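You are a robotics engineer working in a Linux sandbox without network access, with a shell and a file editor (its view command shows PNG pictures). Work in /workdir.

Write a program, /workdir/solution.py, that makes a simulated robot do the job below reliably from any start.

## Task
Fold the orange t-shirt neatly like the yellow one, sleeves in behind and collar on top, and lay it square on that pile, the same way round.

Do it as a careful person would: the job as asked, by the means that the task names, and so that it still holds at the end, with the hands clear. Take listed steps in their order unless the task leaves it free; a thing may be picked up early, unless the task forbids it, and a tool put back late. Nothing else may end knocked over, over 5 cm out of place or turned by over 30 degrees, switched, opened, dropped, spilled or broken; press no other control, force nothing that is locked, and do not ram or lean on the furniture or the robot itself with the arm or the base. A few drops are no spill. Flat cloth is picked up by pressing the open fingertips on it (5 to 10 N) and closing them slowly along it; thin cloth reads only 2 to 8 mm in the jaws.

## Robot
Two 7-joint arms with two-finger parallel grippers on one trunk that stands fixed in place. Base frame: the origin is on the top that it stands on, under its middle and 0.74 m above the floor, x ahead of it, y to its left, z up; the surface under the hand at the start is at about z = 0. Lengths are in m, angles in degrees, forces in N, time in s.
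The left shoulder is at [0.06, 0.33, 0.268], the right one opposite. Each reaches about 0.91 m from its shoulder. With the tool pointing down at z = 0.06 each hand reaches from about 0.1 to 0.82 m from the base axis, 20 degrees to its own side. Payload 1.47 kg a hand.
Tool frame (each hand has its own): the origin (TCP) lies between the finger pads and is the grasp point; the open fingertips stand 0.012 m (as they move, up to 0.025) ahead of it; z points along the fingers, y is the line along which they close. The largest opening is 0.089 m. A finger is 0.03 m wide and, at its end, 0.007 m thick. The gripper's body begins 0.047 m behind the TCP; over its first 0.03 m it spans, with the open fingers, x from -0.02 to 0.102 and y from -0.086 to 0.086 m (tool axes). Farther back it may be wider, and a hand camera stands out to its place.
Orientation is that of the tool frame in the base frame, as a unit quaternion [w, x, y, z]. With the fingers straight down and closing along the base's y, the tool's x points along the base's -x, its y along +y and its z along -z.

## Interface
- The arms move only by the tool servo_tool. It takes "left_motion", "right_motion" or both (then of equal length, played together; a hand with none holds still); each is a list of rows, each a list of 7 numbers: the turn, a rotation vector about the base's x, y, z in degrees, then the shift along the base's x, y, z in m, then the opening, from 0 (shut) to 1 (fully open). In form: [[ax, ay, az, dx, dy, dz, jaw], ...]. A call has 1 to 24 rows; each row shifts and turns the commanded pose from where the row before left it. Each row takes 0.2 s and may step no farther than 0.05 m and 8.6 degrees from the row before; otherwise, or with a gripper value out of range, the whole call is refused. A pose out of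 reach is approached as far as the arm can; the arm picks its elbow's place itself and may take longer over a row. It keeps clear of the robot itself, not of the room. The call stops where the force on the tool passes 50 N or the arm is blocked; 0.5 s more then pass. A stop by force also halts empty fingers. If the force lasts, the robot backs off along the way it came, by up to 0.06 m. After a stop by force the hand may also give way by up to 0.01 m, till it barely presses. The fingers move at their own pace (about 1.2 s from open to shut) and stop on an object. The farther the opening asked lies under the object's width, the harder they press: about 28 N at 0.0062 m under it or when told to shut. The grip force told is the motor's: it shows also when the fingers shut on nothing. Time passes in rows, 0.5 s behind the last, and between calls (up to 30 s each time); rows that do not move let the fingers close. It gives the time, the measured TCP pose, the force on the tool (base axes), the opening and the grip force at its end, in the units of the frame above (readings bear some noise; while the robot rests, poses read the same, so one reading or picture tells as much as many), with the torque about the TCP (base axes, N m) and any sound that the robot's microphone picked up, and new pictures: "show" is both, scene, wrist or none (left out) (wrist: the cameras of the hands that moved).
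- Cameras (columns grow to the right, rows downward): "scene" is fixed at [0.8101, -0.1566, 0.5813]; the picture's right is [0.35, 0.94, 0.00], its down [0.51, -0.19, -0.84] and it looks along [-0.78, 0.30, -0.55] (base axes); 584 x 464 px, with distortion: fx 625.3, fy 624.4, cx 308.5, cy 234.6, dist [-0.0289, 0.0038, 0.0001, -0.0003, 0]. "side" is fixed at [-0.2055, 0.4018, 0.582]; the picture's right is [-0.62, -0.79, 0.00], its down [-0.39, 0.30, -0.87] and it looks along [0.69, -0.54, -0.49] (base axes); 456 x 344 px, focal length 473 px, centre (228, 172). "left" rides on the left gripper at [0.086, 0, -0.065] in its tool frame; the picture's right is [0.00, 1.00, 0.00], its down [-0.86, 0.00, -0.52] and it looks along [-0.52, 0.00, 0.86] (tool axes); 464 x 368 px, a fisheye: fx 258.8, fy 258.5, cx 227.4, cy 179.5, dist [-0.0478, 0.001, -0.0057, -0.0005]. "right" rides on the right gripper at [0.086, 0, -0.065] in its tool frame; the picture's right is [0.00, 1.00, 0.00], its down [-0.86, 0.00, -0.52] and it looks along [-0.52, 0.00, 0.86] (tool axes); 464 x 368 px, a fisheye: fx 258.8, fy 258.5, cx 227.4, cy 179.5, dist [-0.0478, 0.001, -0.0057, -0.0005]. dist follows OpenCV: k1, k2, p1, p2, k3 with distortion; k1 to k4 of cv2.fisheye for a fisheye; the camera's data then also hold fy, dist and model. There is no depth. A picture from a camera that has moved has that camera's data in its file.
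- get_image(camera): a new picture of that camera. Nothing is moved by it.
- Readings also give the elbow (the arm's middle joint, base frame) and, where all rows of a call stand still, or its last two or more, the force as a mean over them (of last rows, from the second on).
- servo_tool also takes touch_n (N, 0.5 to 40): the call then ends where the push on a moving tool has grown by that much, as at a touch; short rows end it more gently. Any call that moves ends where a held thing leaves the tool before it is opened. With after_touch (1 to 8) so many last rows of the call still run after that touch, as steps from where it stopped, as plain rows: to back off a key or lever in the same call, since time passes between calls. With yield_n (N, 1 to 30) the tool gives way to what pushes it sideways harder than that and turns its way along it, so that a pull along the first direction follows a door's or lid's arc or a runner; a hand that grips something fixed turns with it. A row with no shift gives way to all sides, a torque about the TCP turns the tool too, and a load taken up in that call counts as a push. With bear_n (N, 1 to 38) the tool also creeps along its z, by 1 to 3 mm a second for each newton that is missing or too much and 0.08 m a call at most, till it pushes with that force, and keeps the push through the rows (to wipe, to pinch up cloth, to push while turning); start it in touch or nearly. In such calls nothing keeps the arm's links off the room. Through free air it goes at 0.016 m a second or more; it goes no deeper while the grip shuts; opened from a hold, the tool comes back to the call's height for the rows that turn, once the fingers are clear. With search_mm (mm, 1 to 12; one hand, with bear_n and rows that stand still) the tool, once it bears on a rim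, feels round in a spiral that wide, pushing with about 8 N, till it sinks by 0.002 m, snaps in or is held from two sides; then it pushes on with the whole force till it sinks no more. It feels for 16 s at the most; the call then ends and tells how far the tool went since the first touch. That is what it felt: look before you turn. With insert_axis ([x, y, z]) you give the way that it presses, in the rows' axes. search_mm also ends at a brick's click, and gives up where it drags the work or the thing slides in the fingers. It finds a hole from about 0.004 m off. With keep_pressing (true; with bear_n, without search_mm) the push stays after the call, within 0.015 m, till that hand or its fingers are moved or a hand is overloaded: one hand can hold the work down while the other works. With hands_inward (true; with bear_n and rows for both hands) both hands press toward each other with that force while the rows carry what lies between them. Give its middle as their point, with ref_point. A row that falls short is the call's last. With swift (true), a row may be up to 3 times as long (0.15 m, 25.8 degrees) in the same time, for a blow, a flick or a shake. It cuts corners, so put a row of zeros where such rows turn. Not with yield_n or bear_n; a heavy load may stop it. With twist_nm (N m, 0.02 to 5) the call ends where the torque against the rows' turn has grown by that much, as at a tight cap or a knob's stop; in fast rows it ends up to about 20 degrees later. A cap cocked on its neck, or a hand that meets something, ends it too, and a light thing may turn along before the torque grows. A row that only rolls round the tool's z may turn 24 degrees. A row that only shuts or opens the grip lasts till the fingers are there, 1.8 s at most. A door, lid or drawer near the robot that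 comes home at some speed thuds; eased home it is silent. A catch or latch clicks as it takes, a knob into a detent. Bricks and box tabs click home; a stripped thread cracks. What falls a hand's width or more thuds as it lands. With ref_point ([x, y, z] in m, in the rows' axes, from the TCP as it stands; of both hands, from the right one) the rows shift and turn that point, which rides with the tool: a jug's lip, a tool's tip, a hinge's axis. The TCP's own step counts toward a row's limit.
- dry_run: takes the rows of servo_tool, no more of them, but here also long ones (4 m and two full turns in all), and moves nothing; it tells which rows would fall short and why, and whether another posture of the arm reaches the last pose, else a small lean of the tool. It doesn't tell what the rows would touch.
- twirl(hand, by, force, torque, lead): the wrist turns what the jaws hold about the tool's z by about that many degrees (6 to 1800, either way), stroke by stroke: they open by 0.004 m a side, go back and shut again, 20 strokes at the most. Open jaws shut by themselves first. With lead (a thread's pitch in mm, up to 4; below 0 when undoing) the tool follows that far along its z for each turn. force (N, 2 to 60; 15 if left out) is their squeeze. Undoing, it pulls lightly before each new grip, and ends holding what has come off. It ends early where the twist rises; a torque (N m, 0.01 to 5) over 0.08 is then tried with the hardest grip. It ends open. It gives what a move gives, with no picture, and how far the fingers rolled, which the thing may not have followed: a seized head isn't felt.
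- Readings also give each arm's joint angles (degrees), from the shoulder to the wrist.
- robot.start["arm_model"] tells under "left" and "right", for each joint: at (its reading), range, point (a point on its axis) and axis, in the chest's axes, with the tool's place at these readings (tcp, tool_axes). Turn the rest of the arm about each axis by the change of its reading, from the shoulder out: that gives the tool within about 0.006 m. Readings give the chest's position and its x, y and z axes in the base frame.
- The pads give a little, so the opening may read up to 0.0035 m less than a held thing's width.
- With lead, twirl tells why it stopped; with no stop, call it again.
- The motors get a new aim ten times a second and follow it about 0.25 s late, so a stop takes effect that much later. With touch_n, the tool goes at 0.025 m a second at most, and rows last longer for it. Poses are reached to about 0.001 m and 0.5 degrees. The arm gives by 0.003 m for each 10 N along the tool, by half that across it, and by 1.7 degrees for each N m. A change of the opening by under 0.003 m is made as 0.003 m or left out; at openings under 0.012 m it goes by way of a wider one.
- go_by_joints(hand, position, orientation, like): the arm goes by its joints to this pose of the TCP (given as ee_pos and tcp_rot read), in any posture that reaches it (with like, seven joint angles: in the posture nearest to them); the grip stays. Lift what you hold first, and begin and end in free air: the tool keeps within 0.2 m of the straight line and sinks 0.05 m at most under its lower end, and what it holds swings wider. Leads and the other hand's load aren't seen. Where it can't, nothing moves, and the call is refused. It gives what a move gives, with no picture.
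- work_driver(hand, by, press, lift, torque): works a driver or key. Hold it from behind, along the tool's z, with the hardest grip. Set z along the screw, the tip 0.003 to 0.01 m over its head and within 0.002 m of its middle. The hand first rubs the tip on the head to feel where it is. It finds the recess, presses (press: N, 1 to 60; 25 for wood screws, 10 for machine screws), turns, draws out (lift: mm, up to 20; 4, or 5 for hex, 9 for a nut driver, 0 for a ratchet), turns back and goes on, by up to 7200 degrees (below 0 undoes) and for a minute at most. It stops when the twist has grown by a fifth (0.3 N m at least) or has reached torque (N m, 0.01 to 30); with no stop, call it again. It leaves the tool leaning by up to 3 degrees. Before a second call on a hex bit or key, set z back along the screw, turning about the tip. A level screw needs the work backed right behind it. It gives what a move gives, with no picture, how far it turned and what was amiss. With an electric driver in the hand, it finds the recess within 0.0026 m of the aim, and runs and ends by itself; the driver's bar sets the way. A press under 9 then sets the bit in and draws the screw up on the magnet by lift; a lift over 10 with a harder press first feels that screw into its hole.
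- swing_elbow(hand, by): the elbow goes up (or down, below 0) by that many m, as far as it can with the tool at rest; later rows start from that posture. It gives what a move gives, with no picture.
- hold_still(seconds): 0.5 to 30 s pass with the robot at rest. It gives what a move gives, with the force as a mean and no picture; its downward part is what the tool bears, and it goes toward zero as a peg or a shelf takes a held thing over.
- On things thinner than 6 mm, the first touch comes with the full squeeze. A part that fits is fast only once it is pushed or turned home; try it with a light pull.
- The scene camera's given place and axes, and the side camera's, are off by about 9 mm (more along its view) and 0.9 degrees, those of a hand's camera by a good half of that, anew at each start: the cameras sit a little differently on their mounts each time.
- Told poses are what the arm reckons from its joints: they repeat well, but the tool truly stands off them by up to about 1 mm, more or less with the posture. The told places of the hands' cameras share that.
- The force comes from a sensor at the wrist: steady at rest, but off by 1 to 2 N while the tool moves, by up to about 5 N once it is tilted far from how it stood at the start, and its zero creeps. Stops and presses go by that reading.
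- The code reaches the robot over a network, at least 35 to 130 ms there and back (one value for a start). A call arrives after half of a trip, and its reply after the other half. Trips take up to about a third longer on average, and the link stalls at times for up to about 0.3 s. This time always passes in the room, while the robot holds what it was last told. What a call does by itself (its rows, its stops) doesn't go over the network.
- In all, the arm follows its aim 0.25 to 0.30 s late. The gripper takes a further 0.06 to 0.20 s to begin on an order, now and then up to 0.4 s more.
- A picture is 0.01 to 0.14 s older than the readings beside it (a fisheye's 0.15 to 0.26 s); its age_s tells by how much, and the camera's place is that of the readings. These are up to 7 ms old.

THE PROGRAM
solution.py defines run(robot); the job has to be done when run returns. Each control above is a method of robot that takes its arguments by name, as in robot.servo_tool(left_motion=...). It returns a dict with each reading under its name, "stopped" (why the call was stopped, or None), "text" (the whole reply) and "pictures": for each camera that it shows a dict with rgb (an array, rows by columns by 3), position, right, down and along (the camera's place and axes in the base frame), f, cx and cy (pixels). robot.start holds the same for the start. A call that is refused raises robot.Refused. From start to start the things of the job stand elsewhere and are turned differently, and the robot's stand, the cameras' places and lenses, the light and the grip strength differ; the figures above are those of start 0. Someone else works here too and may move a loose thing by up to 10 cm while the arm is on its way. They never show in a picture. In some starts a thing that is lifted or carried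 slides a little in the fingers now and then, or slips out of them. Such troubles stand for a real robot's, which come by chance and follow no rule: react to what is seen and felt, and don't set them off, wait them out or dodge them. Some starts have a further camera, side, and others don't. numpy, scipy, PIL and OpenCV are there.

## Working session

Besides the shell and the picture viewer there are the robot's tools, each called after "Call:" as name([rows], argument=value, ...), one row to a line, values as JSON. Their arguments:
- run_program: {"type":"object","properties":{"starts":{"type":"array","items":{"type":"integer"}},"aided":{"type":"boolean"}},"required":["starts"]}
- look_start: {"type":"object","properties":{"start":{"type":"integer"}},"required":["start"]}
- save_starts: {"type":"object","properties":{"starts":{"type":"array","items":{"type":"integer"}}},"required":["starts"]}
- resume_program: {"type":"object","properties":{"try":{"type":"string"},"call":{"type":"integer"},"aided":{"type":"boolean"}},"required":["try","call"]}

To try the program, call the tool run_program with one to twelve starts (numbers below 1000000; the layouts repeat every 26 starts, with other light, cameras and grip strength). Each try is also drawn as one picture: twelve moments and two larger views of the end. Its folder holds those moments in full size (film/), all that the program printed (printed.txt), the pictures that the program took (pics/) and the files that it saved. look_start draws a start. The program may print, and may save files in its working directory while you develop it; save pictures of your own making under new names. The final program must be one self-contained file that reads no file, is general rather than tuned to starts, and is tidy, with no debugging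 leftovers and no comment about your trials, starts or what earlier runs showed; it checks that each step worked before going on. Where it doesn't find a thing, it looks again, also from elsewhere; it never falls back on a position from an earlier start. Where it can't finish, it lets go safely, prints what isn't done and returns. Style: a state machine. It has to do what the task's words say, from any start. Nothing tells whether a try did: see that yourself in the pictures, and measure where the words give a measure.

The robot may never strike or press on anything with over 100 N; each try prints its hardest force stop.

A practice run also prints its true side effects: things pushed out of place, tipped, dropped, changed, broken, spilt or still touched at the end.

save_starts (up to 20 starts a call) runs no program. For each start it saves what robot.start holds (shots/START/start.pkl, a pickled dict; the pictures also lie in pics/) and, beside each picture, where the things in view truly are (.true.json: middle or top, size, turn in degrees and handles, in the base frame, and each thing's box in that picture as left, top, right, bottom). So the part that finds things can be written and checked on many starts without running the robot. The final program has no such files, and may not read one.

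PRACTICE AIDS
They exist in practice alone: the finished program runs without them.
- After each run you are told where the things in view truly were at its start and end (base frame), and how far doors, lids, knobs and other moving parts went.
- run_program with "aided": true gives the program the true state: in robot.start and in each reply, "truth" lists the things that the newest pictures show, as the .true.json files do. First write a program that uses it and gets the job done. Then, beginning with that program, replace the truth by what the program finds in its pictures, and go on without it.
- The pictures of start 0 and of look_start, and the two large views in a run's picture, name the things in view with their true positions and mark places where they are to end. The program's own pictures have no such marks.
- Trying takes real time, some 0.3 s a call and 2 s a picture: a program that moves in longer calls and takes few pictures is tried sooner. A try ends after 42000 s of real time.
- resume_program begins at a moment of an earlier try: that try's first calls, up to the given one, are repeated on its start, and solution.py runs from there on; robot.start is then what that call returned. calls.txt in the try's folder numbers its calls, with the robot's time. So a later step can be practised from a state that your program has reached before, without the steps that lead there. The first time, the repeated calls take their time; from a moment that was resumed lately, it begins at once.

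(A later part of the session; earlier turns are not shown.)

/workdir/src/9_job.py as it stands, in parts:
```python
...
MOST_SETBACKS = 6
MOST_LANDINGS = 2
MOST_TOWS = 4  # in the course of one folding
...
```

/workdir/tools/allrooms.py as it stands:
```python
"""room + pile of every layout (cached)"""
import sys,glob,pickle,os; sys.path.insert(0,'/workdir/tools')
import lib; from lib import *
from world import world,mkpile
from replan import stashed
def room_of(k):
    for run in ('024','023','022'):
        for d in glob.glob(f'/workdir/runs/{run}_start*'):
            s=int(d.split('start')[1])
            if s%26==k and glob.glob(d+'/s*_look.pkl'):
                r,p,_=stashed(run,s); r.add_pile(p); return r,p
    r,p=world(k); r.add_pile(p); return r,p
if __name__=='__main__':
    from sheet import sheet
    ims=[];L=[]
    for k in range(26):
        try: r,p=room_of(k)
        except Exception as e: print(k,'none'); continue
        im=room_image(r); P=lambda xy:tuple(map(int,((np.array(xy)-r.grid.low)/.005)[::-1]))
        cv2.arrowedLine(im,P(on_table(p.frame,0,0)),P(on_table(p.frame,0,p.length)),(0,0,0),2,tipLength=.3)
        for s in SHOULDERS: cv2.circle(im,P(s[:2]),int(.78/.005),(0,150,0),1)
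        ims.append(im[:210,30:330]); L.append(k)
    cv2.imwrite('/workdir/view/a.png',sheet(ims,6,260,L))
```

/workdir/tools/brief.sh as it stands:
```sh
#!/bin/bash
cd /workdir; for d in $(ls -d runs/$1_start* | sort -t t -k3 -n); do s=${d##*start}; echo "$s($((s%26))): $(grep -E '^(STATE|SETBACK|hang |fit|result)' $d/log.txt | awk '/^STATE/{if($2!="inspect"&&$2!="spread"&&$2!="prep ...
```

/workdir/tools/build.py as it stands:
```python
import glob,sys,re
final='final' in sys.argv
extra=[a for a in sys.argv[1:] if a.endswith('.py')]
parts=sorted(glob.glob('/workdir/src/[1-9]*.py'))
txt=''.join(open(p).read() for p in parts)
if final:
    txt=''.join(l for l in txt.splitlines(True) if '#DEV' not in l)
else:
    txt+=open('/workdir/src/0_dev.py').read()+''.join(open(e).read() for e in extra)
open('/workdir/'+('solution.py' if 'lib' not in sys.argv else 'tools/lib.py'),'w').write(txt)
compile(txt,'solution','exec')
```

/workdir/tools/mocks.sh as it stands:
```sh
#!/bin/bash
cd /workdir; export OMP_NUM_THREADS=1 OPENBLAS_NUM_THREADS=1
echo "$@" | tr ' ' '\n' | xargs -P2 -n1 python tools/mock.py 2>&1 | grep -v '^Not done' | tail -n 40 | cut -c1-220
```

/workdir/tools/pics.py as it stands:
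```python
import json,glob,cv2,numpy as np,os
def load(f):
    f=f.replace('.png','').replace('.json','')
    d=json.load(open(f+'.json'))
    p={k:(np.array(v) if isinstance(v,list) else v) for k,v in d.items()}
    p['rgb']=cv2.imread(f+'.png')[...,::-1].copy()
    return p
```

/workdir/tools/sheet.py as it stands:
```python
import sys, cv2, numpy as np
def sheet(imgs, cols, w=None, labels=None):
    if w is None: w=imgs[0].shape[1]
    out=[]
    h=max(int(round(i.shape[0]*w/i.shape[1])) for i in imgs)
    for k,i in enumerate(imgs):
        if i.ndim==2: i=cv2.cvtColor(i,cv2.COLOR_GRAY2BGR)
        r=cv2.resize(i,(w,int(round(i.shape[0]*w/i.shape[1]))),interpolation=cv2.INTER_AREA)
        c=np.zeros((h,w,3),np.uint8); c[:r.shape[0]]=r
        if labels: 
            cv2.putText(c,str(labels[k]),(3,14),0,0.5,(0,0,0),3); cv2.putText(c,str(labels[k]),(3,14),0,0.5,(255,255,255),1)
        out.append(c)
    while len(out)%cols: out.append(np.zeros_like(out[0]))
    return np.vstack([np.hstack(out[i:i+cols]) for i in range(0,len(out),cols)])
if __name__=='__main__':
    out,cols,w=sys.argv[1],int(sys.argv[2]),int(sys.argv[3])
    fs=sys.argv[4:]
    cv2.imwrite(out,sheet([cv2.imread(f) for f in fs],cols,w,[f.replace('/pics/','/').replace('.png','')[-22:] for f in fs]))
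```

```bash
cd /workdir; python tools/build.py lib; python tools/build.py; time tools/mocks.sh 0 1 1u 5 6 10 19 21; cat tools/mock.py | head -120
```

```text
1 1 49s sim 284 t30:2 h15:10 f:1 1 1 h:6 !the arms can T21 !the arms can T20 p:3/0.0 |
0 1 57s sim 199 t105:0 h135:1 f:1 f:1 h:1 p:1/0.0 |
1 -1 48s sim 295 t30:2 h15:10 f:1 1 1 h:6 !the arms can T21 !the arms can T20 p:3/0.0 |
5 1 65s sim 235 t90:1 h90:3 f:3 1 1 h:3 p:2/0.0 |
6 1 54s sim 217 t120:1 h60:0 f:1 f:1 h:1 p:4/0.2 |
10 1 58s sim 230 t165:1 h60:4 f:1 f:2 h:2 p:104/0.9 |
19 1 51s sim 270 t30:3 h30:7 f:2 f:2 !a shirt does h:7 p:8/0.3 |
21 1 86s sim 201 t105:2 e105:2 h105:2 h165:5 !the arms can !the arms can fetch !the arms can !the arms can
"""kinematic mock with an ideal cloth: python tools/mock.py layouts..."""
import sys,os,time,traceback; sys.path.insert(0,'/workdir/tools')
import lib; from lib import *
from world import world
from pics import load
import glob,pickle
D='/tmp/mock/'+(sys.argv[1] if len(sys.argv)>1 else 'x'); os.makedirs(D,exist_ok=True); os.chdir(D)
G=Grid((-0.4,-1.2),(1.3,1.2),0.002)
PIC=load('/workdir/runs/005_start0/pics/002_left')
r_,c_=np.indices((368,464)); u=(c_-PIC['cx'])/PIC['f']; v=(r_-PIC['cy'])/PIC['fy']; rd=np.hypot(u,v)+1e-9
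th=np.linspace(0,1.4,300); T=np.interp(rd,th*np.polyval([*PIC['dist'][::-1],1],th**2),th)
RAY=np.dstack([u/rd*np.sin(T),v/rd*np.sin(T),np.cos(T)])
def poly(im,xy,col): cv2.fillPoly(im,[np.round((xy-G.low)/G.cell)[:,::-1].astype(np.int32)],col)
class Mock:
    class Refused(Exception): pass
    def __init__(s,k):
        s.room,s.pile=world(k); st=pickle.load(open(f'/workdir/shots/{k}/start.pkl','rb'))
        s.pos=[np.array(st[h+'_ee_pos'],float) for h in HANDS]; s.rot=[Rotation.from_quat(np.roll(st[h+'_tcp_rot'],-1)) for h in HANDS]
        s.j=[st[h+'_joint angles'][-1] for h in HANDS]; s.w=[.089,.089]; s.t=0; s.start=s.reply(); R=s.room
        s.base=np.zeros((*G.xy.shape[:2],3),np.uint8); s.base[:]=(120,140,155)
        s.base[(R.grid.read(R.floor,G.xy)<0)&(R.grid.read(R.low,G.xy)>0)]=(150,140,120); s.base[(abs(G.xy[...,1])>.89)|(G.xy[...,0]>.94)|(G.xy[...,0]<-.1)]=(150,140,120)
        P=s.pile; w=P.width/2; L=P.length
        s.base[R.grid.read(R.low,G.xy)<-.004]=(220,220,220)
        poly(s.base,on_table(P.frame,np.array([w,w,.05,0,-.05,-w,-w]),np.array([0,L-.016,L,L-.015,L,L-.016,0])),(200,170,70))
        s.heap=R.grid.read(R.shirt.astype(float),G.xy)>.5; s.shirt=None; s.worst=0
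    def reply(s,**k):
        d={'stopped':None,'text':'every row is in reach','time_s':s.t,**k}
        for i,h in enumerate(HANDS):
            d.update({h+'_ee_pos':s.pos[i].copy(),h+'_tcp_rot':np.roll(s.rot[i].as_quat(),1),h+'_grip_width':s.w[i],h+'_elbow':s.elbow(i),h+'_contact_force':[0,0,0],h+'_joint angles':[0,0,0,0,0,0,s.j[i]]})
        return d
    def servo_tool(s,swift=False,touch_n=None,bear_n=None,**k):
        for i,h in enumerate(HANDS):
            rows=k.get(h+'_motion',[])
            assert len(rows)<=24
            for r in rows[:2] if touch_n else rows:
                assert norm(np.array(r[3:6]))<=(.15 if swift else .05) and norm(np.array(r[:3]))<=(25.8 if swift else 8.6) and 0<=r[6]<=1,r
                s.pos[i]=s.pos[i]+r[3:6]; s.rot[i]=Rotation.from_rotvec(r[:3],degrees=True)*s.rot[i]; s.w[i]=max(r[6]*.089,.004)
                s.j[i]=wrap((1-2*i)*(bearing(-s.rot[i].apply([1,0,0]))-bearing(s.pos[i][:2]-SHOULDERS[i,:2])-180),s.j[i])
        s.t+=.5+.2*max(len(k.get(h+'_motion',[])) for h in HANDS)
        return s.reply(stopped='touch' if touch_n else None)
    def elbow(s,i):
        a=s.rot[i].apply([0,0,1]); return arm_balls(i,np.array([[*s.pos[i],0,*(unit(a[:2])*np.degrees(np.arccos(min(-a[2],1))))]]))[0][0,-2]
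    def go_by_joints(s,hand,position,orientation,like):
        i=HANDS.index(hand); s.pos[i]=np.array(position); s.rot[i]=Rotation.from_quat(np.roll(orientation,-1)); s.j[i]=like[-1]; s.t+=2; return s.reply()
    def hold_still(s,**k): return s.reply()
    def dry_run(s,**k): return s.reply()
    def get_image(s,camera):
        i=HANDS.index(camera); A=s.rot[i].apply([[0,1,0],[-.857,0,-.515],[-.515,0,.857]]); e=s.pos[i]+s.rot[i].apply(EYE_PLACE)
        im=s.base.copy()
        if s.shirt is None: im[s.heap]=(200,110,60)
        else:
            poly(im,s.shirt,(200,110,60))
            if s.green is not None: poly(im,s.green,(60,100,60))
        d=RAY@A; xy=e[:2]+d[...,:2]*((.012-e[2])/np.minimum(d[...,2],-.01))[...,None]; ix=((xy-G.low)/G.cell).astype(np.float32)
        return s.reply(pictures={camera:{**PIC,'rgb':cv2.remap(im,ix[...,1],ix[...,0],1),'position':e,'right':A[0],'down':A[1],'along':A[2]}})
FLAT=[(.156,0),(.156,.235),(.195,.25),(.2,.3),(.17,.35),(.14,.372),(.061,.403),(.05,.42),(.03,.409)]
def sym(l,r=None): return np.array(l+[(-a,b) for a,b in (r or l)[::-1]])
STRIP=[(.094,0),(.094,.39)]+FLAT[-3:]
def trial(k,face0=1):
    m=Mock(k); j=Job(m); ev=[]; st={'face':face0,'n':0}
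    hang=j.hands.hang
    def put(frame,pts,green=False):
        m.shirt=on_table(frame,*pts.T); m.green=on_table(frame,np.array([.05,.05,-.05,-.05]),np.array([.2,.26,.26,.2])) if green else None
    def h(plans,**kw):
        ch=j.hands.choose; got={}
        def c(*a):
            r=ch(*a); got['p']=r; return r
        j.hands.choose=c
        try: name,course=hang(plans); s,e=course[[0,-1]]
        finally: j.hands.choose=ch
        worst=strain(j.eyes.room,np.concatenate(got['p'][0])).max()
        way=bearing(e[:2]-s[:2]); ev.append(f'{name[0]}{e[3]:.0f}:{worst:.0f}')
        pk=got['p'][0][0][-1]; st['n']+=1
        if st['n']>1:
            w0=pk[:,:2].mean(0)-m.shirt.mean(0); cr=lambda a,b:np.sign(a[0]*b[1]-a[1]*b[0])
            st['face']*=cr(w0,pk[0,:2]-pk[1,:2])*cr(heading(way),heading(e[3]))
        if st['n']==1: put([*e[:2],way+180],np.array([(.15,0),(.17,.36),(-.13,.37),(-.13,0)]),st['face']<0); return name,course
        fr=[*(e[:2]+.016*heading(way)),way+180] if name in('hem','edge') else [*(e[:2]-.355*heading(way)),way]
        put(np.array(fr),sym(FLAT),st['face']<0); return name,course
    j.hands.hang=h
    carry=j.hands.carry; feel=j.hands.feel
    def ca(plans):
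        ch=j.hands.choose; got={}
        def c(*a):
            r=ch(*a); got['p']=r; return r
        j.hands.choose=c
        try: carry(plans)
        finally: j.hands.choose=ch
        P=np.concatenate(got['p'][0]); ev.append('p:%.0f/%.1f'%(strain(j.eyes.room,P).max(),distortion(P).max())); put(m.pile.frame,sym([(.094,0),(.094,.229)]))
    j.hands.carry=ca; j.hands.feel=lambda p:(feel(p),.042)[1]
    f2=j.hands.fold
    def two(*a,**kw):
        ch=j.hands.choose; got={}
        def c(*a):
            r=ch(*a); got['p']=r; return r
        j.hands.choose=c
        try: f2(*a,**kw)
        finally: j.hands.choose=ch
        n=len(j.folded); ev.append('%s:%.0f'%('ffh'[n],strain(j.eyes.room,np.concatenate(got['p'][0])).max()))
        put(j.piece,[sym(STRIP,FLAT),sym(STRIP),sym([(.094,.2)]+STRIP[1:])][n])
    j.hands.fold=two
    dr=j.hands.drag
    def one(moves,folding=False):
        dr(moves,folding); ev.append('1' if folding else 'fetch')
        if folding:
            u=in_frame(j.fit.frame,moves[0][0][:2])[1]; n=len(j.folded)
            PART=[(.094,0),(.156,.2)]+FLAT[1:]
            put(j.fit.frame,[sym(PART,FLAT),sym(STRIP,PART)][n] if u<.1 else [sym(STRIP,FLAT),sym(STRIP)][n-1])
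    j.hands.drag=one
    tw=j.hands.tow
    def tow(o,inset,op):
        f=tw(o,inset,op); ev.append('T%.0f'%o[0][0]); a,b=in_frame(o[0][1][0],m.shirt); m.shirt=on_table(f,a,b); return f
    j.hands.tow=tow
    lg=lib.log
    def l(*a):
        if a[0]=='SETBACK': ev.append('!'+str(a[1])[:12])
        if a[0]=='STATE': ev.append('|') if a[1]=='check' else 0
        lg(*a)
    lib.log=l; lib.MOST_SETBACKS=3; lib.MOST_HANGS=6; lib.MOST_LANDINGS=1; t=time.time()
    try: j.run()
real	4m30.285s
user	7m39.935s
sys	0m1.190s
```

```bash
cd /workdir; grep -vE '^(move|mv|M )' /tmp/mock/21/log.txt | cut -c1-220 | tail -40; cat src/0_dev.py; OMP_NUM_THREADS=1 python tools/allrooms.py
```

```text
  pic 16 room
  mv t=173  swift | l [306, 502, 400, 215, 0, 0] f[0, 0, 0] w89.0 e[-3, 27, 54] j[0, 0, 0, 0, 0, 0, 0] | r [242, 82, 493, 246, 7, 16] f[0, 0, 0] w89.0 e[5, -34, 57] j[0, 0, 0, 0, 0, 0, 0]
  pic 17 look
fit [  0.307   0.289 255.25 ] [1.01  0.998] 0.684 0.802 [23.4 27.6] print True [1. 1. 0. 0. 0. 0. 1. 1.] foldcost 200.0
STATE spread 172.7
SETBACK the arms cannot make this move
STATE inspect 172.7
  mv t=174  swift | l [318, 184, 493, 150, 11, -6] f[0, 0, 0] w89.0 e[-5, 39, 54] j[0, 0, 0, 0, 0, 0, 0] | r [318, -184, 493, 210, 11, 6] f[0, 0, 0] w89.0 e[-5, -39, 54] j[0, 0, 0, 0, 0, 0, 0]
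  mv t=176  swift | l [360, 430, 493, 198, 16, 5] f[0, 0, 0] w89.0 e[-7, 29, 53] j[0, 0, 0, 0, 0, 0, 0] | r [360, -430, 493, 162, 16, -5] f[0, 0, 0] w89.0 e[-7, -29, 53] j[0, 0, 0, 0, 0, 0, 0]
  pic 18 room
  mv t=177  swift | l [306, 502, 400, 215, 0, 0] f[0, 0, 0] w89.0 e[-3, 27, 54] j[0, 0, 0, 0, 0, 0, 0] | r [242, 82, 493, 246, 7, 16] f[0, 0, 0] w89.0 e[5, -34, 57] j[0, 0, 0, 0, 0, 0, 0]
  pic 19 look
fit [  0.307   0.289 255.25 ] [1.01  0.998] 0.684 0.802 [23.4 27.6] print True [1. 1. 0. 0. 0. 0. 1. 1.] foldcost 200.0
STATE fetch 177.4
choose [[0, 0]]
  mv t=180  swift | l [440, 237, 80, 166, 0, 0] f[0, 0, 0] w35.6 e[11, 32, 56] j[0, 0, 0, 0, 0, 0, 0] | r [306, -502, 400, 145, 0, 0] f[0, 0, 0] w35.6 e[-3, -27, 54] j[0, 0, 0, 0, 0, 0, 0]
  mv t=181 touch touch_n | l [440, 237, 47, 166, 0, 0] f[0, 0, 0] w35.6 e[14, 31, 55] j[0, 0, 0, 0, 0, 0, 0] SHORT 17
  mv t=183 touch touch_n | l [440, 237, 40, 166, 0, 0] f[0, 0, 0] w35.6 e[14, 31, 55] j[0, 0, 0, 0, 0, 0, 0]
  mv t=184  bear_n | l [440, 237, 40, 166, 0, 0] f[0, 0, 0] w4.0 e[14, 31, 55] j[0, 0, 0, 0, 0, 0, 0]
  mv t=189  | l [557, 68, 60, 155, -1, 1] f[0, 0, 0] w4.0 e[23, 24, 49] j[0, 0, 0, 0, 0, 0, 3]
  mv t=190  | l [557, 68, 60, 155, -1, 1] f[0, 0, 0] w31.1 e[23, 24, 49] j[0, 0, 0, 0, 0, 0, 3]
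  mv t=191  | l [574, 43, 130, 155, -1, 1] f[0, 0, 0] w31.1 e[22, 24, 50] j[0, 0, 0, 0, 0, 0, 4]
STATE inspect 191.1
  mv t=193  swift | l [318, 184, 493, 150, 11, -6] f[0, 0, 0] w89.0 e[-5, 39, 54] j[0, 0, 0, 0, 0, 0, 0] | r [318, -184, 493, 210, 11, 6] f[0, 0, 0] w89.0 e[-5, -39, 54] j[0, 0, 0, 0, 0, 0, 0]
  mv t=195  swift | l [360, 430, 493, 198, 16, 5] f[0, 0, 0] w89.0 e[-7, 29, 53] j[0, 0, 0, 0, 0, 0, 0] | r [360, -430, 493, 162, 16, -5] f[0, 0, 0] w89.0 e[-7, -29, 53] j[0, 0, 0, 0, 0, 0, 0]
  pic 20 room
  mv t=197  swift | l [306, 502, 400, 215, 0, 0] f[0, 0, 0] w89.0 e[-3, 27, 54] j[0, 0, 0, 0, 0, 0, 0] | r [242, 82, 493, 246, 7, 16] f[0, 0, 0] w89.0 e[5, -34, 57] j[0, 0, 0, 0, 0, 0, 0]
  pic 21 look
fit [  0.307   0.289 255.25 ] [1.01  0.998] 0.684 0.802 [23.4 27.6] print True [1. 1. 0. 0. 0. 0. 1. 1.] foldcost 200.0
STATE spread 196.6
SETBACK the arms cannot make this move
STATE inspect 196.6
  mv t=198  swift | l [318, 184, 493, 150, 11, -6] f[0, 0, 0] w89.0 e[-5, 39, 54] j[0, 0, 0, 0, 0, 0, 0] | r [318, -184, 493, 210, 11, 6] f[0, 0, 0] w89.0 e[-5, -39, 54] j[0, 0, 0, 0, 0, 0, 0]
  mv t=199  swift | l [360, 430, 493, 198, 16, 5] f[0, 0, 0] w89.0 e[-7, 29, 53] j[0, 0, 0, 0, 0, 0, 0] | r [360, -430, 493, 162, 16, -5] f[0, 0, 0] w89.0 e[-7, -29, 53] j[0, 0, 0, 0, 0, 0, 0]
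  pic 22 room
  mv t=201  swift | l [306, 502, 400, 215, 0, 0] f[0, 0, 0] w89.0 e[-3, 27, 54] j[0, 0, 0, 0, 0, 0, 0] | r [242, 82, 493, 246, 7, 16] f[0, 0, 0] w89.0 e[5, -34, 57] j[0, 0, 0, 0, 0, 0, 0]
  pic 23 look
fit [  0.307   0.289 255.25 ] [1.01  0.998] 0.684 0.802 [23.4 27.6] print True [1. 1. 0. 0. 0. 0. 1. 1.] foldcost 200.0
STATE spread 201.3
SETBACK the arms cannot make this move


def log(*a):
    with open("log.txt", "a") as f, np.printoptions(precision=3, suppress=True, linewidth=250):
        print(*[round(float(x), 3) if isinstance(x, (float, np.floating)) else x for x in a], file=f)


def log_move(arms, hands, aim, options):
    r = arms.reading
    log("  mv t=%.0f" % r["time_s"], r["stopped"] or "", *options, *[
        "| %s %s f%s w%.1f e%s j%s%s" % (HANDS[h][0], np.r_[arms.poses[h, :3] * 1000, arms.poses[h, 3:]].round().astype(int).tolist(),
                               np.round(r[HANDS[h] + "_contact_force"]).astype(int).tolist(), arms.widths[h] * 1000,
                               (arms.elbows[h] * 100).round().astype(int).tolist(), np.round(r[HANDS[h] + "_joint angles"]).astype(int).tolist(),
                               " SHORT %.0f" % (1000 * norm(aim[h, :3] - arms.poses[h, :3])) if norm(aim[h, :3] - arms.poses[h, :3]) > 0.01 else "")
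        for h in hands])


def rgb_above(view, grid, z):
    c, r = view.pixels(np.dstack([grid.xy, np.full(grid.xy.shape[:2], z)]))
    return cv2.remap(np.ascontiguousarray(view.picture["rgb"][..., ::-1]), c.astype(np.float32), r.astype(np.float32), cv2.INTER_CUBIC)


def room_image(room):
    im = np.full((*room.tall.shape, 3), 225, np.uint8)
    im[room.floor < 0] = 170
    im[room.tall < 0] = (110, 60, 60)
    im[room.low < 0] = (200, 255, 255)
    im[room.pile] = (0, 220, 220)
    im[room.shirt] = (0, 120, 255)
    return im


def stash(name, shape, **more):
    import pickle
    pickle.dump(dict(picture=shape.view.picture, axes=shape.view.axes, z=shape.z, low=shape.grid.low, mask=np.packbits(shape.mask), size=shape.mask.shape, **more), open("s%02d_%s.pkl" % (keep.__defaults__[0][0], name), "wb"))


def keep(name, im, n=[0]):
    n[0] += 1
    cv2.imwrite("k%02d_%s.png" % (n[0], name), im)
    log("  pic", n[0], name)


def shape_image(shape, fit=None, marks=(), box=None):
    g = shape.grid
    im = rgb_above(shape.view, g, shape.z)
    P = lambda p: (int(round((p[1] - g.low[1]) / g.cell)), int(round((p[0] - g.low[0]) / g.cell)))
    for p in shape.rim[::5]:
        im[P(p)[::-1]] = (255, 255, 255)
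    if fit is not None:
        for p, m in zip(on_table(fit.frame, *(PATTERN.points * fit.scale).T), shape.matches(fit.frame, 0.012, fit.scale)[0]):
            cv2.circle(im, P(p), 1, (0, 255, 0) if m > 0.5 else (255, 0, 0), -1)
    if box is not None:
        c = on_table(box.frame, np.array([1, 1, -1, -1]) * box.width / 2, np.array([0, 1, 1, 0]) * box.length)
        for p in c:
            cv2.drawMarker(im, P(p), (255, 0, 0), cv2.MARKER_CROSS, 7)
        cv2.circle(im, P(on_table(box.frame, 0, box.length + 0.02)), 2, (0, 0, 255), -1)
    for p in marks:
        cv2.circle(im, P(p), 3, (255, 0, 255), 1)
    c = P(shape.middle); r = 150
    im = cv2.copyMakeBorder(im, r, r, r, r, 0)[c[1]:c[1] + 2 * r, c[0]:c[0] + 2 * r].copy()
    if fit is not None:
        cv2.putText(im, "%.2f c%.2f s%.0f,%.0f" % (fit.score, fit.cover, fit.sleeves[0] * 1e4, fit.sleeves[1] * 1e4), (3, im.shape[0] - 6), 0, 0.7, (255, 255, 255), 2)
    return im
```

View /workdir/view/a.png

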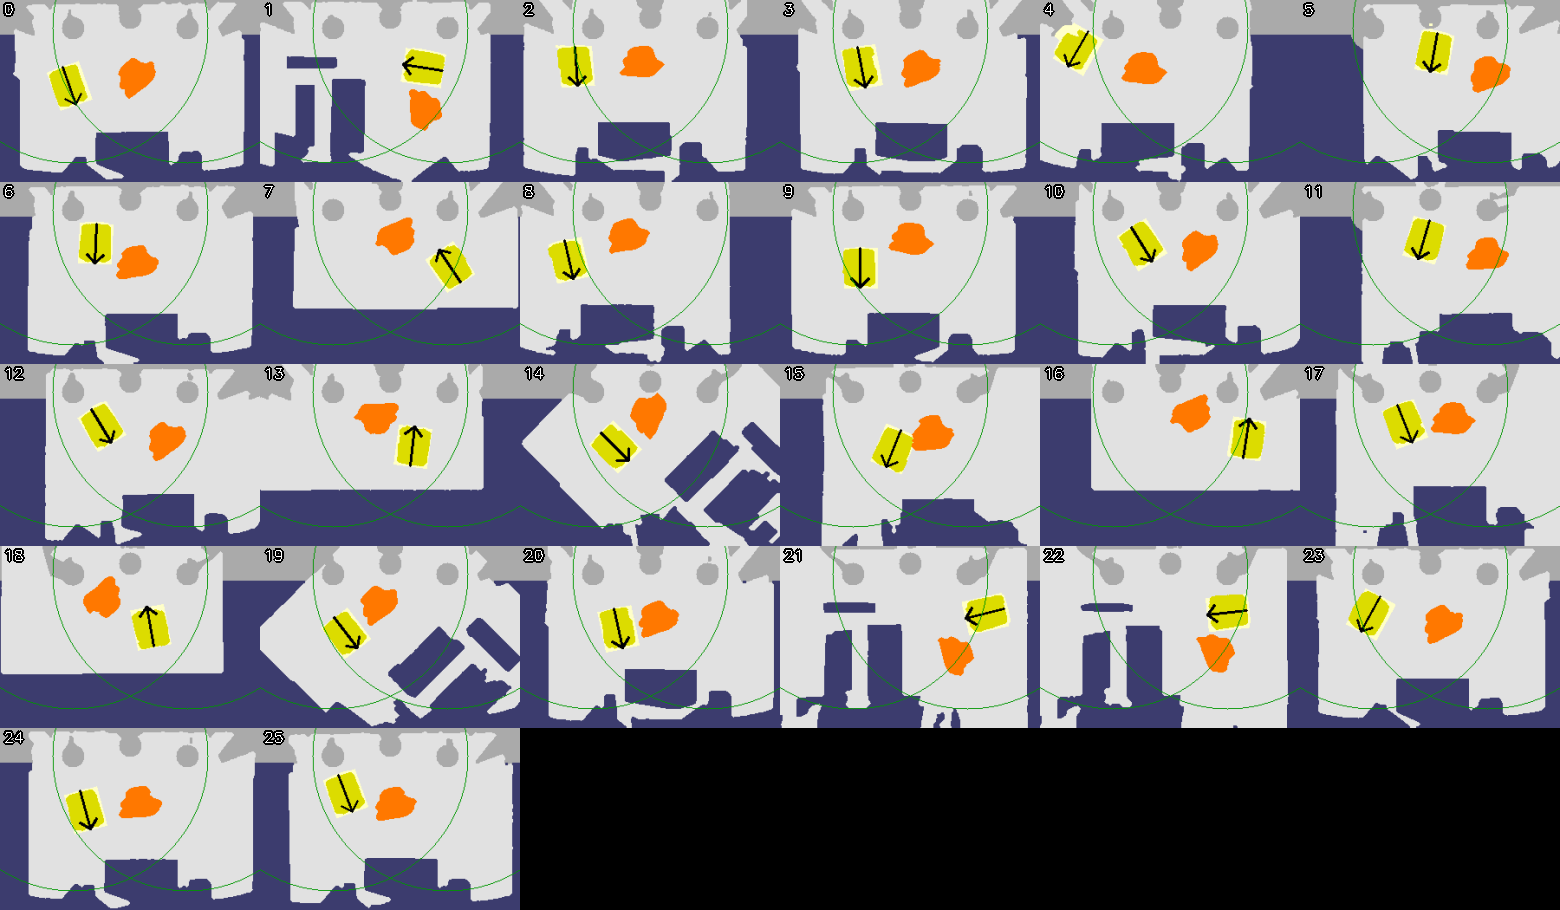

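```bash
cd /workdir; sed -i 's/^MOST_LANDINGS = 2/MOST_LANDINGS = 1/' src/9_job.py; python tools/build.py; cp -r src old/src_026; tail -5 solution.py
```

```text
    c = P(shape.middle); r = 150
    im = cv2.copyMakeBorder(im, r, r, r, r, 0)[c[1]:c[1] + 2 * r, c[0]:c[0] + 2 * r].copy()
    if fit is not None:
        cv2.putText(im, "%.2f c%.2f s%.0f,%.0f" % (fit.score, fit.cover, fit.sleeves[0] * 1e4, fit.sleeves[1] * 1e4), (3, im.shape[0] - 6), 0, 0.7, (255, 255, 255), 2)
    return im
```

Call:
run_program(starts=[182,183,184,185,187,188,189,192,193,201,202,203])

```text
start 182: the program ran to its end; ended at 510 s after 292 calls; force stops 0; side effects: none; picture: runs/026_start182/film.png
truly, at the start (base frame, m): orange t-shirt middle [0.342, 0.033, 0.026], its own corners (two of the hem, then the upper outer ends) [[0.361, 0.034, 0.001], [0.306, 0.072, 0.001], [0.271, 0.095, 0.005], [0.433, -0.006, 0.001]], the middle of its top edge [0.293, 0.137, 0.001], 24% lying open; folded yellow t-shirt middle [0.396, -0.349, 0.031], turned -71.0 degrees; folded white t-shirt middle [0.405, -0.339, 0.01], turned -74.0 degrees
truly, at the end (base frame, m): orange t-shirt middle [0.374, -0.361, 0.059], its own corners (two of the hem, then the upper outer ends) [[0.454, -0.321, 0.046], [0.434, -0.388, 0.059], [0.4, -0.409, 0.065], [0.448, -0.349, 0.064]], the middle of its top edge [0.487, -0.323, 0.043], 25% lying open
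The shirt lies folded on the pile.

start 183: the program ran to its end; ended at 850 s after 479 calls; force stops 0; side effects: none; picture: runs/026_start183/film.png
truly, at the start (base frame, m): orange t-shirt middle [0.527, 0.189, 0.026], its own corners (two of the hem, then the upper outer ends) [[0.517, 0.173, 0.001], [0.58, 0.195, 0.001], [0.619, 0.21, 0.005], [0.442, 0.138, 0.001]], the middle of its top edge [0.64, 0.168, 0.001], 24% lying open; wringer leaflet middle [0.56, -0.251, 0.133], turned 0.0 degrees; folded yellow t-shirt middle [0.289, 0.188, 0.031], turned 171.0 degrees; folded white t-shirt middle [0.286, 0.178, 0.01], turned 168.0 degrees
truly, at the end (base frame, m): orange t-shirt middle [0.287, 0.219, 0.059], its own corners (two of the hem, then the upper outer ends) [[0.317, 0.155, 0.045], [0.231, 0.161, 0.047], [0.25, 0.209, 0.071], [0.251, 0.18, 0.052]], the middle of its top edge [0.264, 0.087, 0.054], 24% lying open
Not done: it is not square

start 184: the program ran to its end; ended at 472 s after 280 calls; force stops 0; side effects: none; picture: runs/026_start184/film.png
truly, at the start (base frame, m): orange t-shirt middle [0.265, -0.059, 0.026], its own corners (two of the hem, then the upper outer ends) [[0.281, -0.071, 0.001], [0.264, -0.006, 0.001], [0.253, 0.035, 0.005], [0.308, -0.148, 0.001]], the middle of its top edge [0.297, 0.051, 0.001], 24% lying open; folded yellow t-shirt middle [0.285, -0.428, 0.031], turned -85.0 degrees; folded white t-shirt middle [0.297, -0.42, 0.01], turned -88.0 degrees; wringer leaflet middle [0.701, -0.09, 0.133], turned 90.0 degrees
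truly, at the end (base frame, m): orange t-shirt middle [0.333, 0.077, 0.006], its own corners (two of the hem, then the upper outer ends) [[0.311, 0.319, 0.002], [0.558, 0.198, 0.009], [0.418, -0.104, 0.004], [0.121, 0.109, 0.004]], the middle of its top edge [0.232, -0.091, 0.003], 86% lying open
Not done: the shirt is not folded and not on the pile

start 185: the program ran to its end; ended at 736 s after 385 calls; force stops 0; side effects: none; picture: runs/026_start185/film.png
truly, at the start (base frame, m): orange t-shirt middle [0.299, 0.054, 0.026], its own corners (two of the hem, then the upper outer ends) [[0.318, 0.05, 0.001], [0.276, 0.102, 0.001], [0.249, 0.135, 0.005], [0.375, -0.009, 0.001]], the middle of its top edge [0.283, 0.168, 0.001], 24% lying open; folded yellow t-shirt middle [0.289, -0.279, 0.031], turned -80.0 degrees; folded white t-shirt middle [0.3, -0.267, 0.01], turned -82.0 degrees; wringer leaflet middle [0.701, 0.01, 0.133], turned 90.0 degrees
truly, at the end (base frame, m): orange t-shirt middle [0.367, 0.138, 0.01], its own corners (two of the hem, then the upper outer ends) [[0.454, 0.357, 0.013], [0.43, 0.301, 0.008], [0.337, 0.029, 0.019], [0.32, 0.042, 0.008]], the middle of its top edge [0.249, -0.023, 0.002], 51% lying open; wringer leaflet middle [0.701, 0.01, 0.133], turned 90.0 degrees; folded yellow t-shirt middle [0.29, -0.279, 0.031], turned -80.0 degrees
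Not done: the shirt is not folded and not on the pile (the fingers caught no cloth)

start 187: the program ran to its end; ended at 367 s after 217 calls; force stops 0; side effects: none; picture: runs/026_start187/film.png
truly, at the start (base frame, m): orange t-shirt middle [0.326, 0.343, 0.026], its own corners (two of the hem, then the upper outer ends) [[0.344, 0.34, 0.001], [0.301, 0.391, 0.001], [0.274, 0.423, 0.005], [0.403, 0.282, 0.001]], the middle of its top edge [0.306, 0.457, 0.001], 24% lying open; folded yellow t-shirt middle [0.203, 0.021, 0.031], turned -101.0 degrees; folded white t-shirt middle [0.213, 0.019, 0.01], turned -104.0 degrees
truly, at the end (base frame, m): orange t-shirt middle [0.18, 0.017, 0.058], its own corners (two of the hem, then the upper outer ends) [[0.27, 0.054, 0.046], [0.242, -0.051, 0.048], [0.243, 0.001, 0.064], [0.19, 0.009, 0.059]], the middle of its top edge [0.294, 0.006, 0.045], 26% lying open
The shirt lies folded on the pile.

start 188: the program ran to its end; ended at 654 s after 351 calls; force stops 0; side effects: none; picture: runs/026_start188/film.png
truly, at the start (base frame, m): orange t-shirt middle [0.37, 0.028, 0.026], its own corners (two of the hem, then the upper outer ends) [[0.387, 0.02, 0.001], [0.358, 0.081, 0.001], [0.34, 0.119, 0.005], [0.429, -0.051, 0.001]], the middle of its top edge [0.38, 0.143, 0.001], 24% lying open; folded yellow t-shirt middle [0.257, -0.198, 0.031], turned -93.0 degrees; folded white t-shirt middle [0.267, -0.197, 0.01], turned -95.0 degrees
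truly, at the end (base frame, m): orange t-shirt middle [0.238, -0.203, 0.058], its own corners (two of the hem, then the upper outer ends) [[0.311, -0.158, 0.048], [0.318, -0.27, 0.045], [0.305, -0.199, 0.051], [0.26, -0.222, 0.049]], the middle of its top edge [0.35, -0.197, 0.043], 28% lying open
Not done: it stands out over the pile

start 189: the program ran to its end; ended at 424 s after 239 calls; force stops 0; side effects: none; picture: runs/026_start189/film.png
truly, at the start (base frame, m): orange t-shirt middle [0.204, 0.036, 0.026], its own corners (two of the hem, then the upper outer ends) [[0.185, 0.04, 0.001], [0.226, -0.012, 0.001], [0.253, -0.045, 0.005], [0.129, 0.1, 0.001]], the middle of its top edge [0.219, -0.078, 0.001], 24% lying open; folded yellow t-shirt middle [0.384, 0.343, 0.031], turned 123.0 degrees; folded white t-shirt middle [0.379, 0.338, 0.01], turned 120.0 degrees
truly, at the end (base frame, m): orange t-shirt middle [0.405, 0.358, 0.057], its own corners (two of the hem, then the upper outer ends) [[0.391, 0.28, 0.048], [0.331, 0.382, 0.061], [0.359, 0.379, 0.061], [0.412, 0.36, 0.046]], the middle of its top edge [0.294, 0.285, 0.043], 30% lying open
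The shirt lies folded on the pile.

start 192: the program ran to its end; ended at 384 s after 206 calls; force stops 0; side effects: none; picture: runs/026_start192/film.png
truly, at the start (base frame, m): orange t-shirt middle [0.289, 0.163, 0.026], its own corners (two of the hem, then the upper outer ends) [[0.308, 0.165, 0.001], [0.254, 0.203, 0.001], [0.219, 0.227, 0.005], [0.38, 0.123, 0.001]], the middle of its top edge [0.242, 0.268, 0.001], 24% lying open; folded yellow t-shirt middle [0.26, -0.164, 0.031], turned -59.0 degrees; folded white t-shirt middle [0.266, -0.159, 0.01], turned -62.0 degrees; wringer leaflet middle [0.701, 0.11, 0.133], turned 90.0 degrees
truly, at the end (base frame, m): orange t-shirt middle [0.247, -0.176, 0.06], its own corners (two of the hem, then the upper outer ends) [[0.298, -0.13, 0.051], [0.333, -0.157, 0.047], [0.256, -0.12, 0.068], [0.277, -0.172, 0.053]], the middle of its top edge [0.352, -0.143, 0.043], 24% lying open
The shirt lies folded on the pile.

start 193: the program ran to its end; ended at 669 s after 395 calls; force stops 0; side effects: none; picture: runs/026_start193/film.png
truly, at the start (base frame, m): orange t-shirt middle [0.325, 0.324, 0.026], its own corners (two of the hem, then the upper outer ends) [[0.341, 0.314, 0.001], [0.318, 0.377, 0.001], [0.303, 0.416, 0.005], [0.377, 0.24, 0.001]], the middle of its top edge [0.345, 0.437, 0.001], 24% lying open; folded yellow t-shirt middle [0.234, -0.035, 0.031], turned -106.0 degrees; folded white t-shirt middle [0.244, -0.034, 0.01], turned -109.0 degrees
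truly, at the end (base frame, m): orange t-shirt middle [0.383, 0.228, 0.005], its own corners (two of the hem, then the upper outer ends) [[0.64, 0.255, 0.019], [0.506, 0.009, 0.012], [0.247, 0.133, 0.001], [0.331, 0.422, 0.015]], the middle of its top edge [0.201, 0.317, 0.002], 89% lying open
Not done: the shirt is not folded and not on the pile

start 201: the simulator could not run this start; take another

start 202: the program ran to its end; ended at 777 s after 456 calls; force stops 0; side effects: none; picture: runs/026_start202/film.png
truly, at the start (base frame, m): orange t-shirt middle [0.322, 0.04, 0.026], its own corners (two of the hem, then the upper outer ends) [[0.34, 0.035, 0.001], [0.3, 0.089, 0.001], [0.275, 0.122, 0.005], [0.395, -0.026, 0.001]], the middle of its top edge [0.309, 0.154, 0.001], 24% lying open; folded yellow t-shirt middle [0.374, -0.183, 0.031], turned -79.0 degrees; folded white t-shirt middle [0.385, -0.171, 0.01], turned -81.0 degrees; wringer leaflet middle [0.701, 0.06, 0.133], turned 90.0 degrees
truly, at the end (base frame, m): orange t-shirt middle [0.359, -0.193, 0.057], its own corners (two of the hem, then the upper outer ends) [[0.428, -0.125, 0.05], [0.429, -0.244, 0.046], [0.414, -0.247, 0.055], [0.359, -0.199, 0.054]], the middle of its top edge [0.48, -0.16, 0.043], 28% lying open
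Not done: it stands out over the pile; a part of it sticks out

start 203: the program ran to its end; ended at 849 s after 597 calls; force stops 0; side effects: none; picture: runs/026_start203/film.png
truly, at the start (base frame, m): orange t-shirt middle [0.529, 0.257, 0.026], its own corners (two of the hem, then the upper outer ends) [[0.523, 0.24, 0.001], [0.58, 0.275, 0.001], [0.615, 0.297, 0.005], [0.457, 0.19, 0.001]], the middle of its top edge [0.644, 0.26, 0.001], 24% lying open; wringer leaflet middle [0.56, -0.151, 0.133], turned 0.0 degrees; folded yellow t-shirt middle [0.29, 0.432, 0.031], turned -167.0 degrees; folded white t-shirt middle [0.302, 0.422, 0.01], turned -169.0 degrees; sprung bearing middle [0.428, -0.39, 0.13], turned 0.0 degrees; new roller middle [0.56, -0.39, 0.102], turned 0.0 degrees
truly, at the end (base frame, m): orange t-shirt middle [0.485, 0.149, 0.014], its own corners (two of the hem, then the upper outer ends) [[0.409, 0.229, 0.011], [0.392, 0.179, 0.018], [0.466, 0.188, 0.016], [0.466, 0.176, 0.016]], the middle of its top edge [0.374, 0.182, 0.002], 26% lying open; sprung bearing middle [0.428, -0.39, 0.13], turned 0.0 degrees; new roller middle [0.56, -0.39, 0.102], turned 0.0 degrees
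Not done: the shirt is not folded and not on the pile (the arms cannot make this move)
```

```bash
cd /workdir; tools/brief.sh 026; for d in runs/026_start*; do echo ${d##*start} $(grep -E '^(strip|packet|result|tow)' $d/log.txt | cut -c1-200 | sed 's/extents.*//' | tr '\n' '|'); done; python tools/zoom.py 026 'strip|packet|result' 195 0.16; cat tools/zoom.py
```

```text
182(0): (.21) t (.50) h !fingers_caught_no (.52) e (.89u) h (.80) h (.85) F F H S p NEAT 
183(1): (.23) t !in_row_13 (.32) t (.27) e (.56u) !arms_cannot_make (.54u) t (.14u) e !fingers_caught_no (.13u) e (.20u) e (.43u) !arms_cannot_make (.44u) e (.81u) h (.85) F f F H S T S p BAD 
184(2): (.22) t (.44) e (.38u) e (.42) e (.44u) e (.55u) h (.82) h (.88) 
185(3): (.18) t (.49) e (.79u) h (.82) h (.86) s (.7 u) h (.82) F !in_row_4 F f F H !arms_cannot_make H T H !cloth_slipped_from H !fingers_caught_no H !arms_cannot_make H T !fingers_caught_no H T !fingers_caught_no 
187(5): (.17) t (.59) h (.88) F F H S T S p NEAT 
188(6): (.17) t (.49u) e (.50u) e (.64) h (.85) s (.67u) h (.88) F F H S p BAD 
189(7): (.17) t (.52u) h (.85) h (.80) F F H S p NEAT 
192(10): (.21) t (.54) h (.88) F F H S p NEAT 
193(11): (.24) t (.58u) e (.89u) s (.90u) h (.87) F f F H !arms_cannot_make H !arms_cannot_make (.35) t (.41) e (.70u) h (.86) 
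202(20): (.17) t (.55) h (.89) F F H !arms_cannot_make H !arms_cannot_make (.33) t (.17) e (.72u) h (.77) h (.83) h !fingers_caught_no (.83) h (.88) F F H S p BAD 
203(21): (.18) t (.57) e (.81u) s (.63) e (.85u) h (.83u) e !shirt_does_not (.70u) h (.88) F F H S !arms_cannot_make S T S !arms_cannot_make S T S !arms_cannot_make S T S !arms_cannot_make S T S !arms_cannot_make S !arms_cannot_make 
182 strip [ 0.483 0.243 240.788] 0.172 0.422 0.99 [0.016 0.006 0.006 0.004] |packet [ 0.38 0.057 240.788] 0.175 0.202 0.988 [0.011 0.003 0.002 0.003]|result [-0.002 -0.009] 1.5 0.173 0.221 0.976 [0.009 0.008 0.005 0.006] beyond [-0.008 -0. 0.012 -0.002] motif 0.012 0.034 NEAT|
183 strip [ 0.569 0.363 285.35 ] 0.165 0.398 0.954 [0.012 0.015 0.008 0.003] |tows 30.889 [39. 41. 42. 46. 46. 46.]|packet [ 0.614 0.173 281.35 ] 0.168 0.193 1.007 [0.008 0.018 0.004 0.002]|tows 100.0 [21. 22. 25. 26. 26. 26.]|tow 0 [ 0.617 0.157 0.037 281.35 ] [ 0.436 0.124 0.037 354.038]|packet [ 0.414 0.135 352.538] 0.169 0.195 0.983 [0.012 0.011 0.005 0.002]|result [-0.021 -0.007] 8.5 0.164 0.222 0.955 [0.006 0.01 0.008 0.004] beyond [-0.004 -0.009 0.012 0.007] motif -0.008 0.047 it is not square|
184
185 strip [ 0.472 0.284 236.898] 0.179 0.431 0.951 [0.008 0.025 0.004 0.007] |strip [ 0.47 0.285 237.398] 0.178 0.431 0.954 [0.008 0.024 0.004 0.009] |tows 100.0 [ 31. 34. 34. 34. 42. 178.]|tow 0 [ 0.466 0.279 0.037 237.398] [ 0.455 0.352 0.037 246.922]|strip [ 0.478 0.316 239.422] 0.176 0.416 0.99 [0.018 0.012 0.021 0.016] |strip [ 0.478 0.316 239.422] 0.176 0.416 0.992 [0.018 0.012 0.022 0.017] |strip [ 0.478 0.322 239.422] 0.176 0.418 0.981 [0.016 0.014 0.017 0.015] |strip [ 0.478 0.322 239.422] 0.177 0.418 0.979 [0.017 0.013 0.017 0.015] |tows 100.0 [ 36. 38. 42. 42. 42. 225.]|tow 0 [ 0.474 0.315 0.037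 239.422] [ 0.461 0.388 0.037 248.946]|strip [ 0.482 0.328 238.922] 0.181 0.42 0.971 [0.013 0.016 0.013 0.007] |tows 100.0 [ 40. 143. 143. 143. 151. 151.]|tow 0 [ 0.478 0.321 0.037 238.922] [ 0.465 0.394 0.037 248.446]|
187 strip [ 0.386 -0.255 62.498] 0.165 0.415 0.993 [0.015 0.006 0.004 0.007] |tows 33.456 [37. 47. 47. 48. 50. 52.]|packet [ 0.485 -0.066 64.498] 0.178 0.214 0.987 [0.005 0.002 0.003 0.003]|tows 100.0 [26. 27. 28. 31. 33. 34.]|tow 0 [ 0.492 -0.052 0.037 64.498] [ 0.508 -0.118 0.037 82.67 ]|packet [ 0.503 -0.135 81.17 ] 0.17 0.201 0.994 [0.011 0.003 0.002 0.004]|result [-0.008 -0.005] -1.0 0.18 0.213 0.989 [0.011 0.005 0.003 0.006] beyond [-0.005 -0.009 0.006 0.011] motif -0.004 0.034 NEAT|
188 strip [ 0.245 -0.036 64.088] 0.175 0.424 0.997 [0.009 0.011 0.005 0.003] |packet [ 0.344 0.166 65.588] 0.18 0.205 0.983 [0.006 0.005 0.002 0.003]|result [-0.006 0. ] -0.5 0.19 0.205 0.997 [0.01 0.005 0.004 0.008] beyond [-0.005 -0. 0.003 0.017] motif -0.006 0.021 it stands out over the pile|
189 strip [ 0.119 0.009 343.112] 0.169 0.418 0.96 [0.013 0.006 0.005 0.007] |packet [ 0.316 -0.048 340.612] 0.18 0.212 0.971 [0.01 0.004 0.004 0.006]|result [ 0. -0.009] -0.5 0.187 0.228 0.989 [0.012 0.009 0.004 0.007] beyond [0.004 0.006 0.012 0.006] motif -0.009 0.037 NEAT|
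192 strip [ 0.503 0.035 148.915] 0.161 0.417 0.998 [0.013 0.006 0.006 0.005] |packet [ 0.322 0.145 149.915] 0.166 0.198 0.998 [0.009 0.004 0.003 0.003]|result [ 0.005 -0.002] -4.0 0.17 0.211 0.999 [0.008 0.007 0.003 0.01 ] beyond [-0.008 -0.01 0.006 0.006] motif -0.006 0.034 NEAT|
193 strip [0.157 0.358 2.706] 0.169 0.432 0.98 [0.008 0.002 0.003 0.003] |tows 33.75 [115. 115. 115. 116. 116. 116.]|strip [0.158 0.357 2.706] 0.169 0.431 0.98 [0.008 0.002 0.003 0.003] |tows 100.0 [115. 115. 115. 116. 116. 116.]|
202 strip [ 0.405 0.356 243.525] 0.162 0.415 1.002 [0.021 0.003 0.007 0.003] |strip [ 0.405 0.357 243.525] 0.162 0.414 1.004 [0.022 0.004 0.007 0.004] |tows 100.0 [242. 299. 412. 437. 470. 476.]|strip [ 0.354 -0.061 93.464] 0.167 0.41 1.019 [0.007 0.028 0.01 0.003] |tows 100.0 [266. 267. 267. 271. 278. 283.]|packet [ 0.341 0.139 96.964] 0.182 0.205 0.991 [0.01 0.007 0.002 0.004]|result [-0.002 -0. ] 1.0 0.178 0.225 1.002 [0.015 0.005 0.002 0.015] beyond [ 0.015 -0.001 0.001 0.008] motif 0.0 0.042 it stands out over the pile; a part of it sticks out|
203 strip [ 0.537 0.169 192.608] 0.157 0.417 0.996 [0.01 0.003 0.005 0.004] |packet [ 0.338 0.127 190.608] 0.174 0.201 1.0 [0.008 0.009 0.002 0.003]|packet [ 0.338 0.127 190.608] 0.175 0.201 1.0 [0.008 0.008 0.002 0.003]|tows 100.0 [19. 19. 19. 19. 20. 20.]|tow 0 [ 0.322 0.124 0.037 190.608] [ 0.363 0.185 0.037 208.78 ]|packet [ 0.38 0.193 207.78 ] 0.175 0.201 1.01 [0.011 0.009 0.002 0.003]|packet [ 0.38 0.193 207.78 ] 0.175 0.201 1.006 [0.01 0.008 0.003 0.003]|tows 100.0 [18. 19. 20. 20. 20. 20.]|tow 0 [ 0.366 0.185 0.037 207.78 ] [ 0.419 0.213 0.037 207.78 ]|packet [ 0.437 0.224 208.28 ] 0.173 0.204 1.002 [0.012 0.007 0.003 0.002]|packet [ 0.437 0.224 208.28 ] 0.173 0.204 1.002 [0.012 0.008 0.003 0.003]|tows 100.0 [20. 20.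 20. 22. 24. 28.]|tow 0 [ 0.423 0.216 0.037 208.28 ] [ 0.494 0.194 0.037 190.108]|packet [ 0.514 0.201 193.608] 0.173 0.209 0.995 [0.013 0.005 0.004 0.003]|packet [ 0.514 0.203 193.608] 0.174 0.209 0.998 [0.014 0.005 0.004 0.003]|tows 100.0 [ 23. 32. 132. 132. 138. 149.]|tow 0 [ 0.498 0.199 0.037 193.608] [ 0.551 0.117 0.037 157.264]|packet [ 0.573 0.11 157.264] 0.174 0.211 0.998 [0.014 0.004 0.003 0.003]|packet [ 0.578 0.108 157.264] 0.174 0.212 0.997 [0.014 0.005 0.003 0.003]|
"""zoom.py RUN pattern size half starts: high-res top views from the stashed pictures"""
import sys,glob,pickle; sys.path.insert(0,'/workdir/tools')
from lib import *
from sheet import sheet
def get(f):
    d=pickle.load(open(f,'rb')); v=View(d['picture']); v.axes=d['axes']
    m=np.unpackbits(d['mask'])[:d['size'][0]*d['size'][1]].reshape(d['size'])>0
    g=Grid(d['low'],d['low']+(np.array(d['size'])-.5)*.002,.002); return d,v,g,m
if __name__=='__main__':
    run,pat,w,h=sys.argv[1],sys.argv[2],int(sys.argv[3]),float(sys.argv[4]); ims=[];L=[]
    for dd in sorted(glob.glob(f'/workdir/runs/{run}_start*'),key=lambda d:int(d.split('start')[1])):
        s=dd.split('start')[1]
        if len(sys.argv)>5 and s not in sys.argv[5:]: continue
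        for p in pat.split('|'):
          for f in sorted(glob.glob(dd+f'/s*_{p}.pkl'),key=lambda f:int(f.split('/s')[-1].split('_')[0]))[-3:]:
            d,v,g,m=get(f); c=g.xy[m].mean(0); fr=d['pile']['frame'] if p=='result' else d['frame'] if 'frame' in d else d['fit'][0]
            if p=='result': c=on_table(d['pile']['frame'],0,d['pile']['length']/2)
            a=np.linspace(h,-h,w); xy=on_table([*c,fr[2]],*np.meshgrid(a,a))
            cc,r=v.pixels(np.dstack([xy,np.full((w,w),d['z'])])); im=cv2.remap(np.ascontiguousarray(d['picture']['rgb'][...,::-1]),cc.astype(np.float32),r.astype(np.float32),cv2.INTER_CUBIC)
            im=np.clip(im*(200/np.percentile(im[...,2],90)),0,255).astype(np.uint8)
            if p=='result':
                k=w/2/h; cv2.rectangle(im,(int(w/2-.0945*k),int(w/2-.1145*k)),(int(w/2+.0945*k),int(w/2+.1145*k)),(255,0,0),1)
            ims.append(im); L.append(s+' '+p)
    cv2.imwrite('/workdir/view/a.png',sheet(ims,1560//w,w,L))
```

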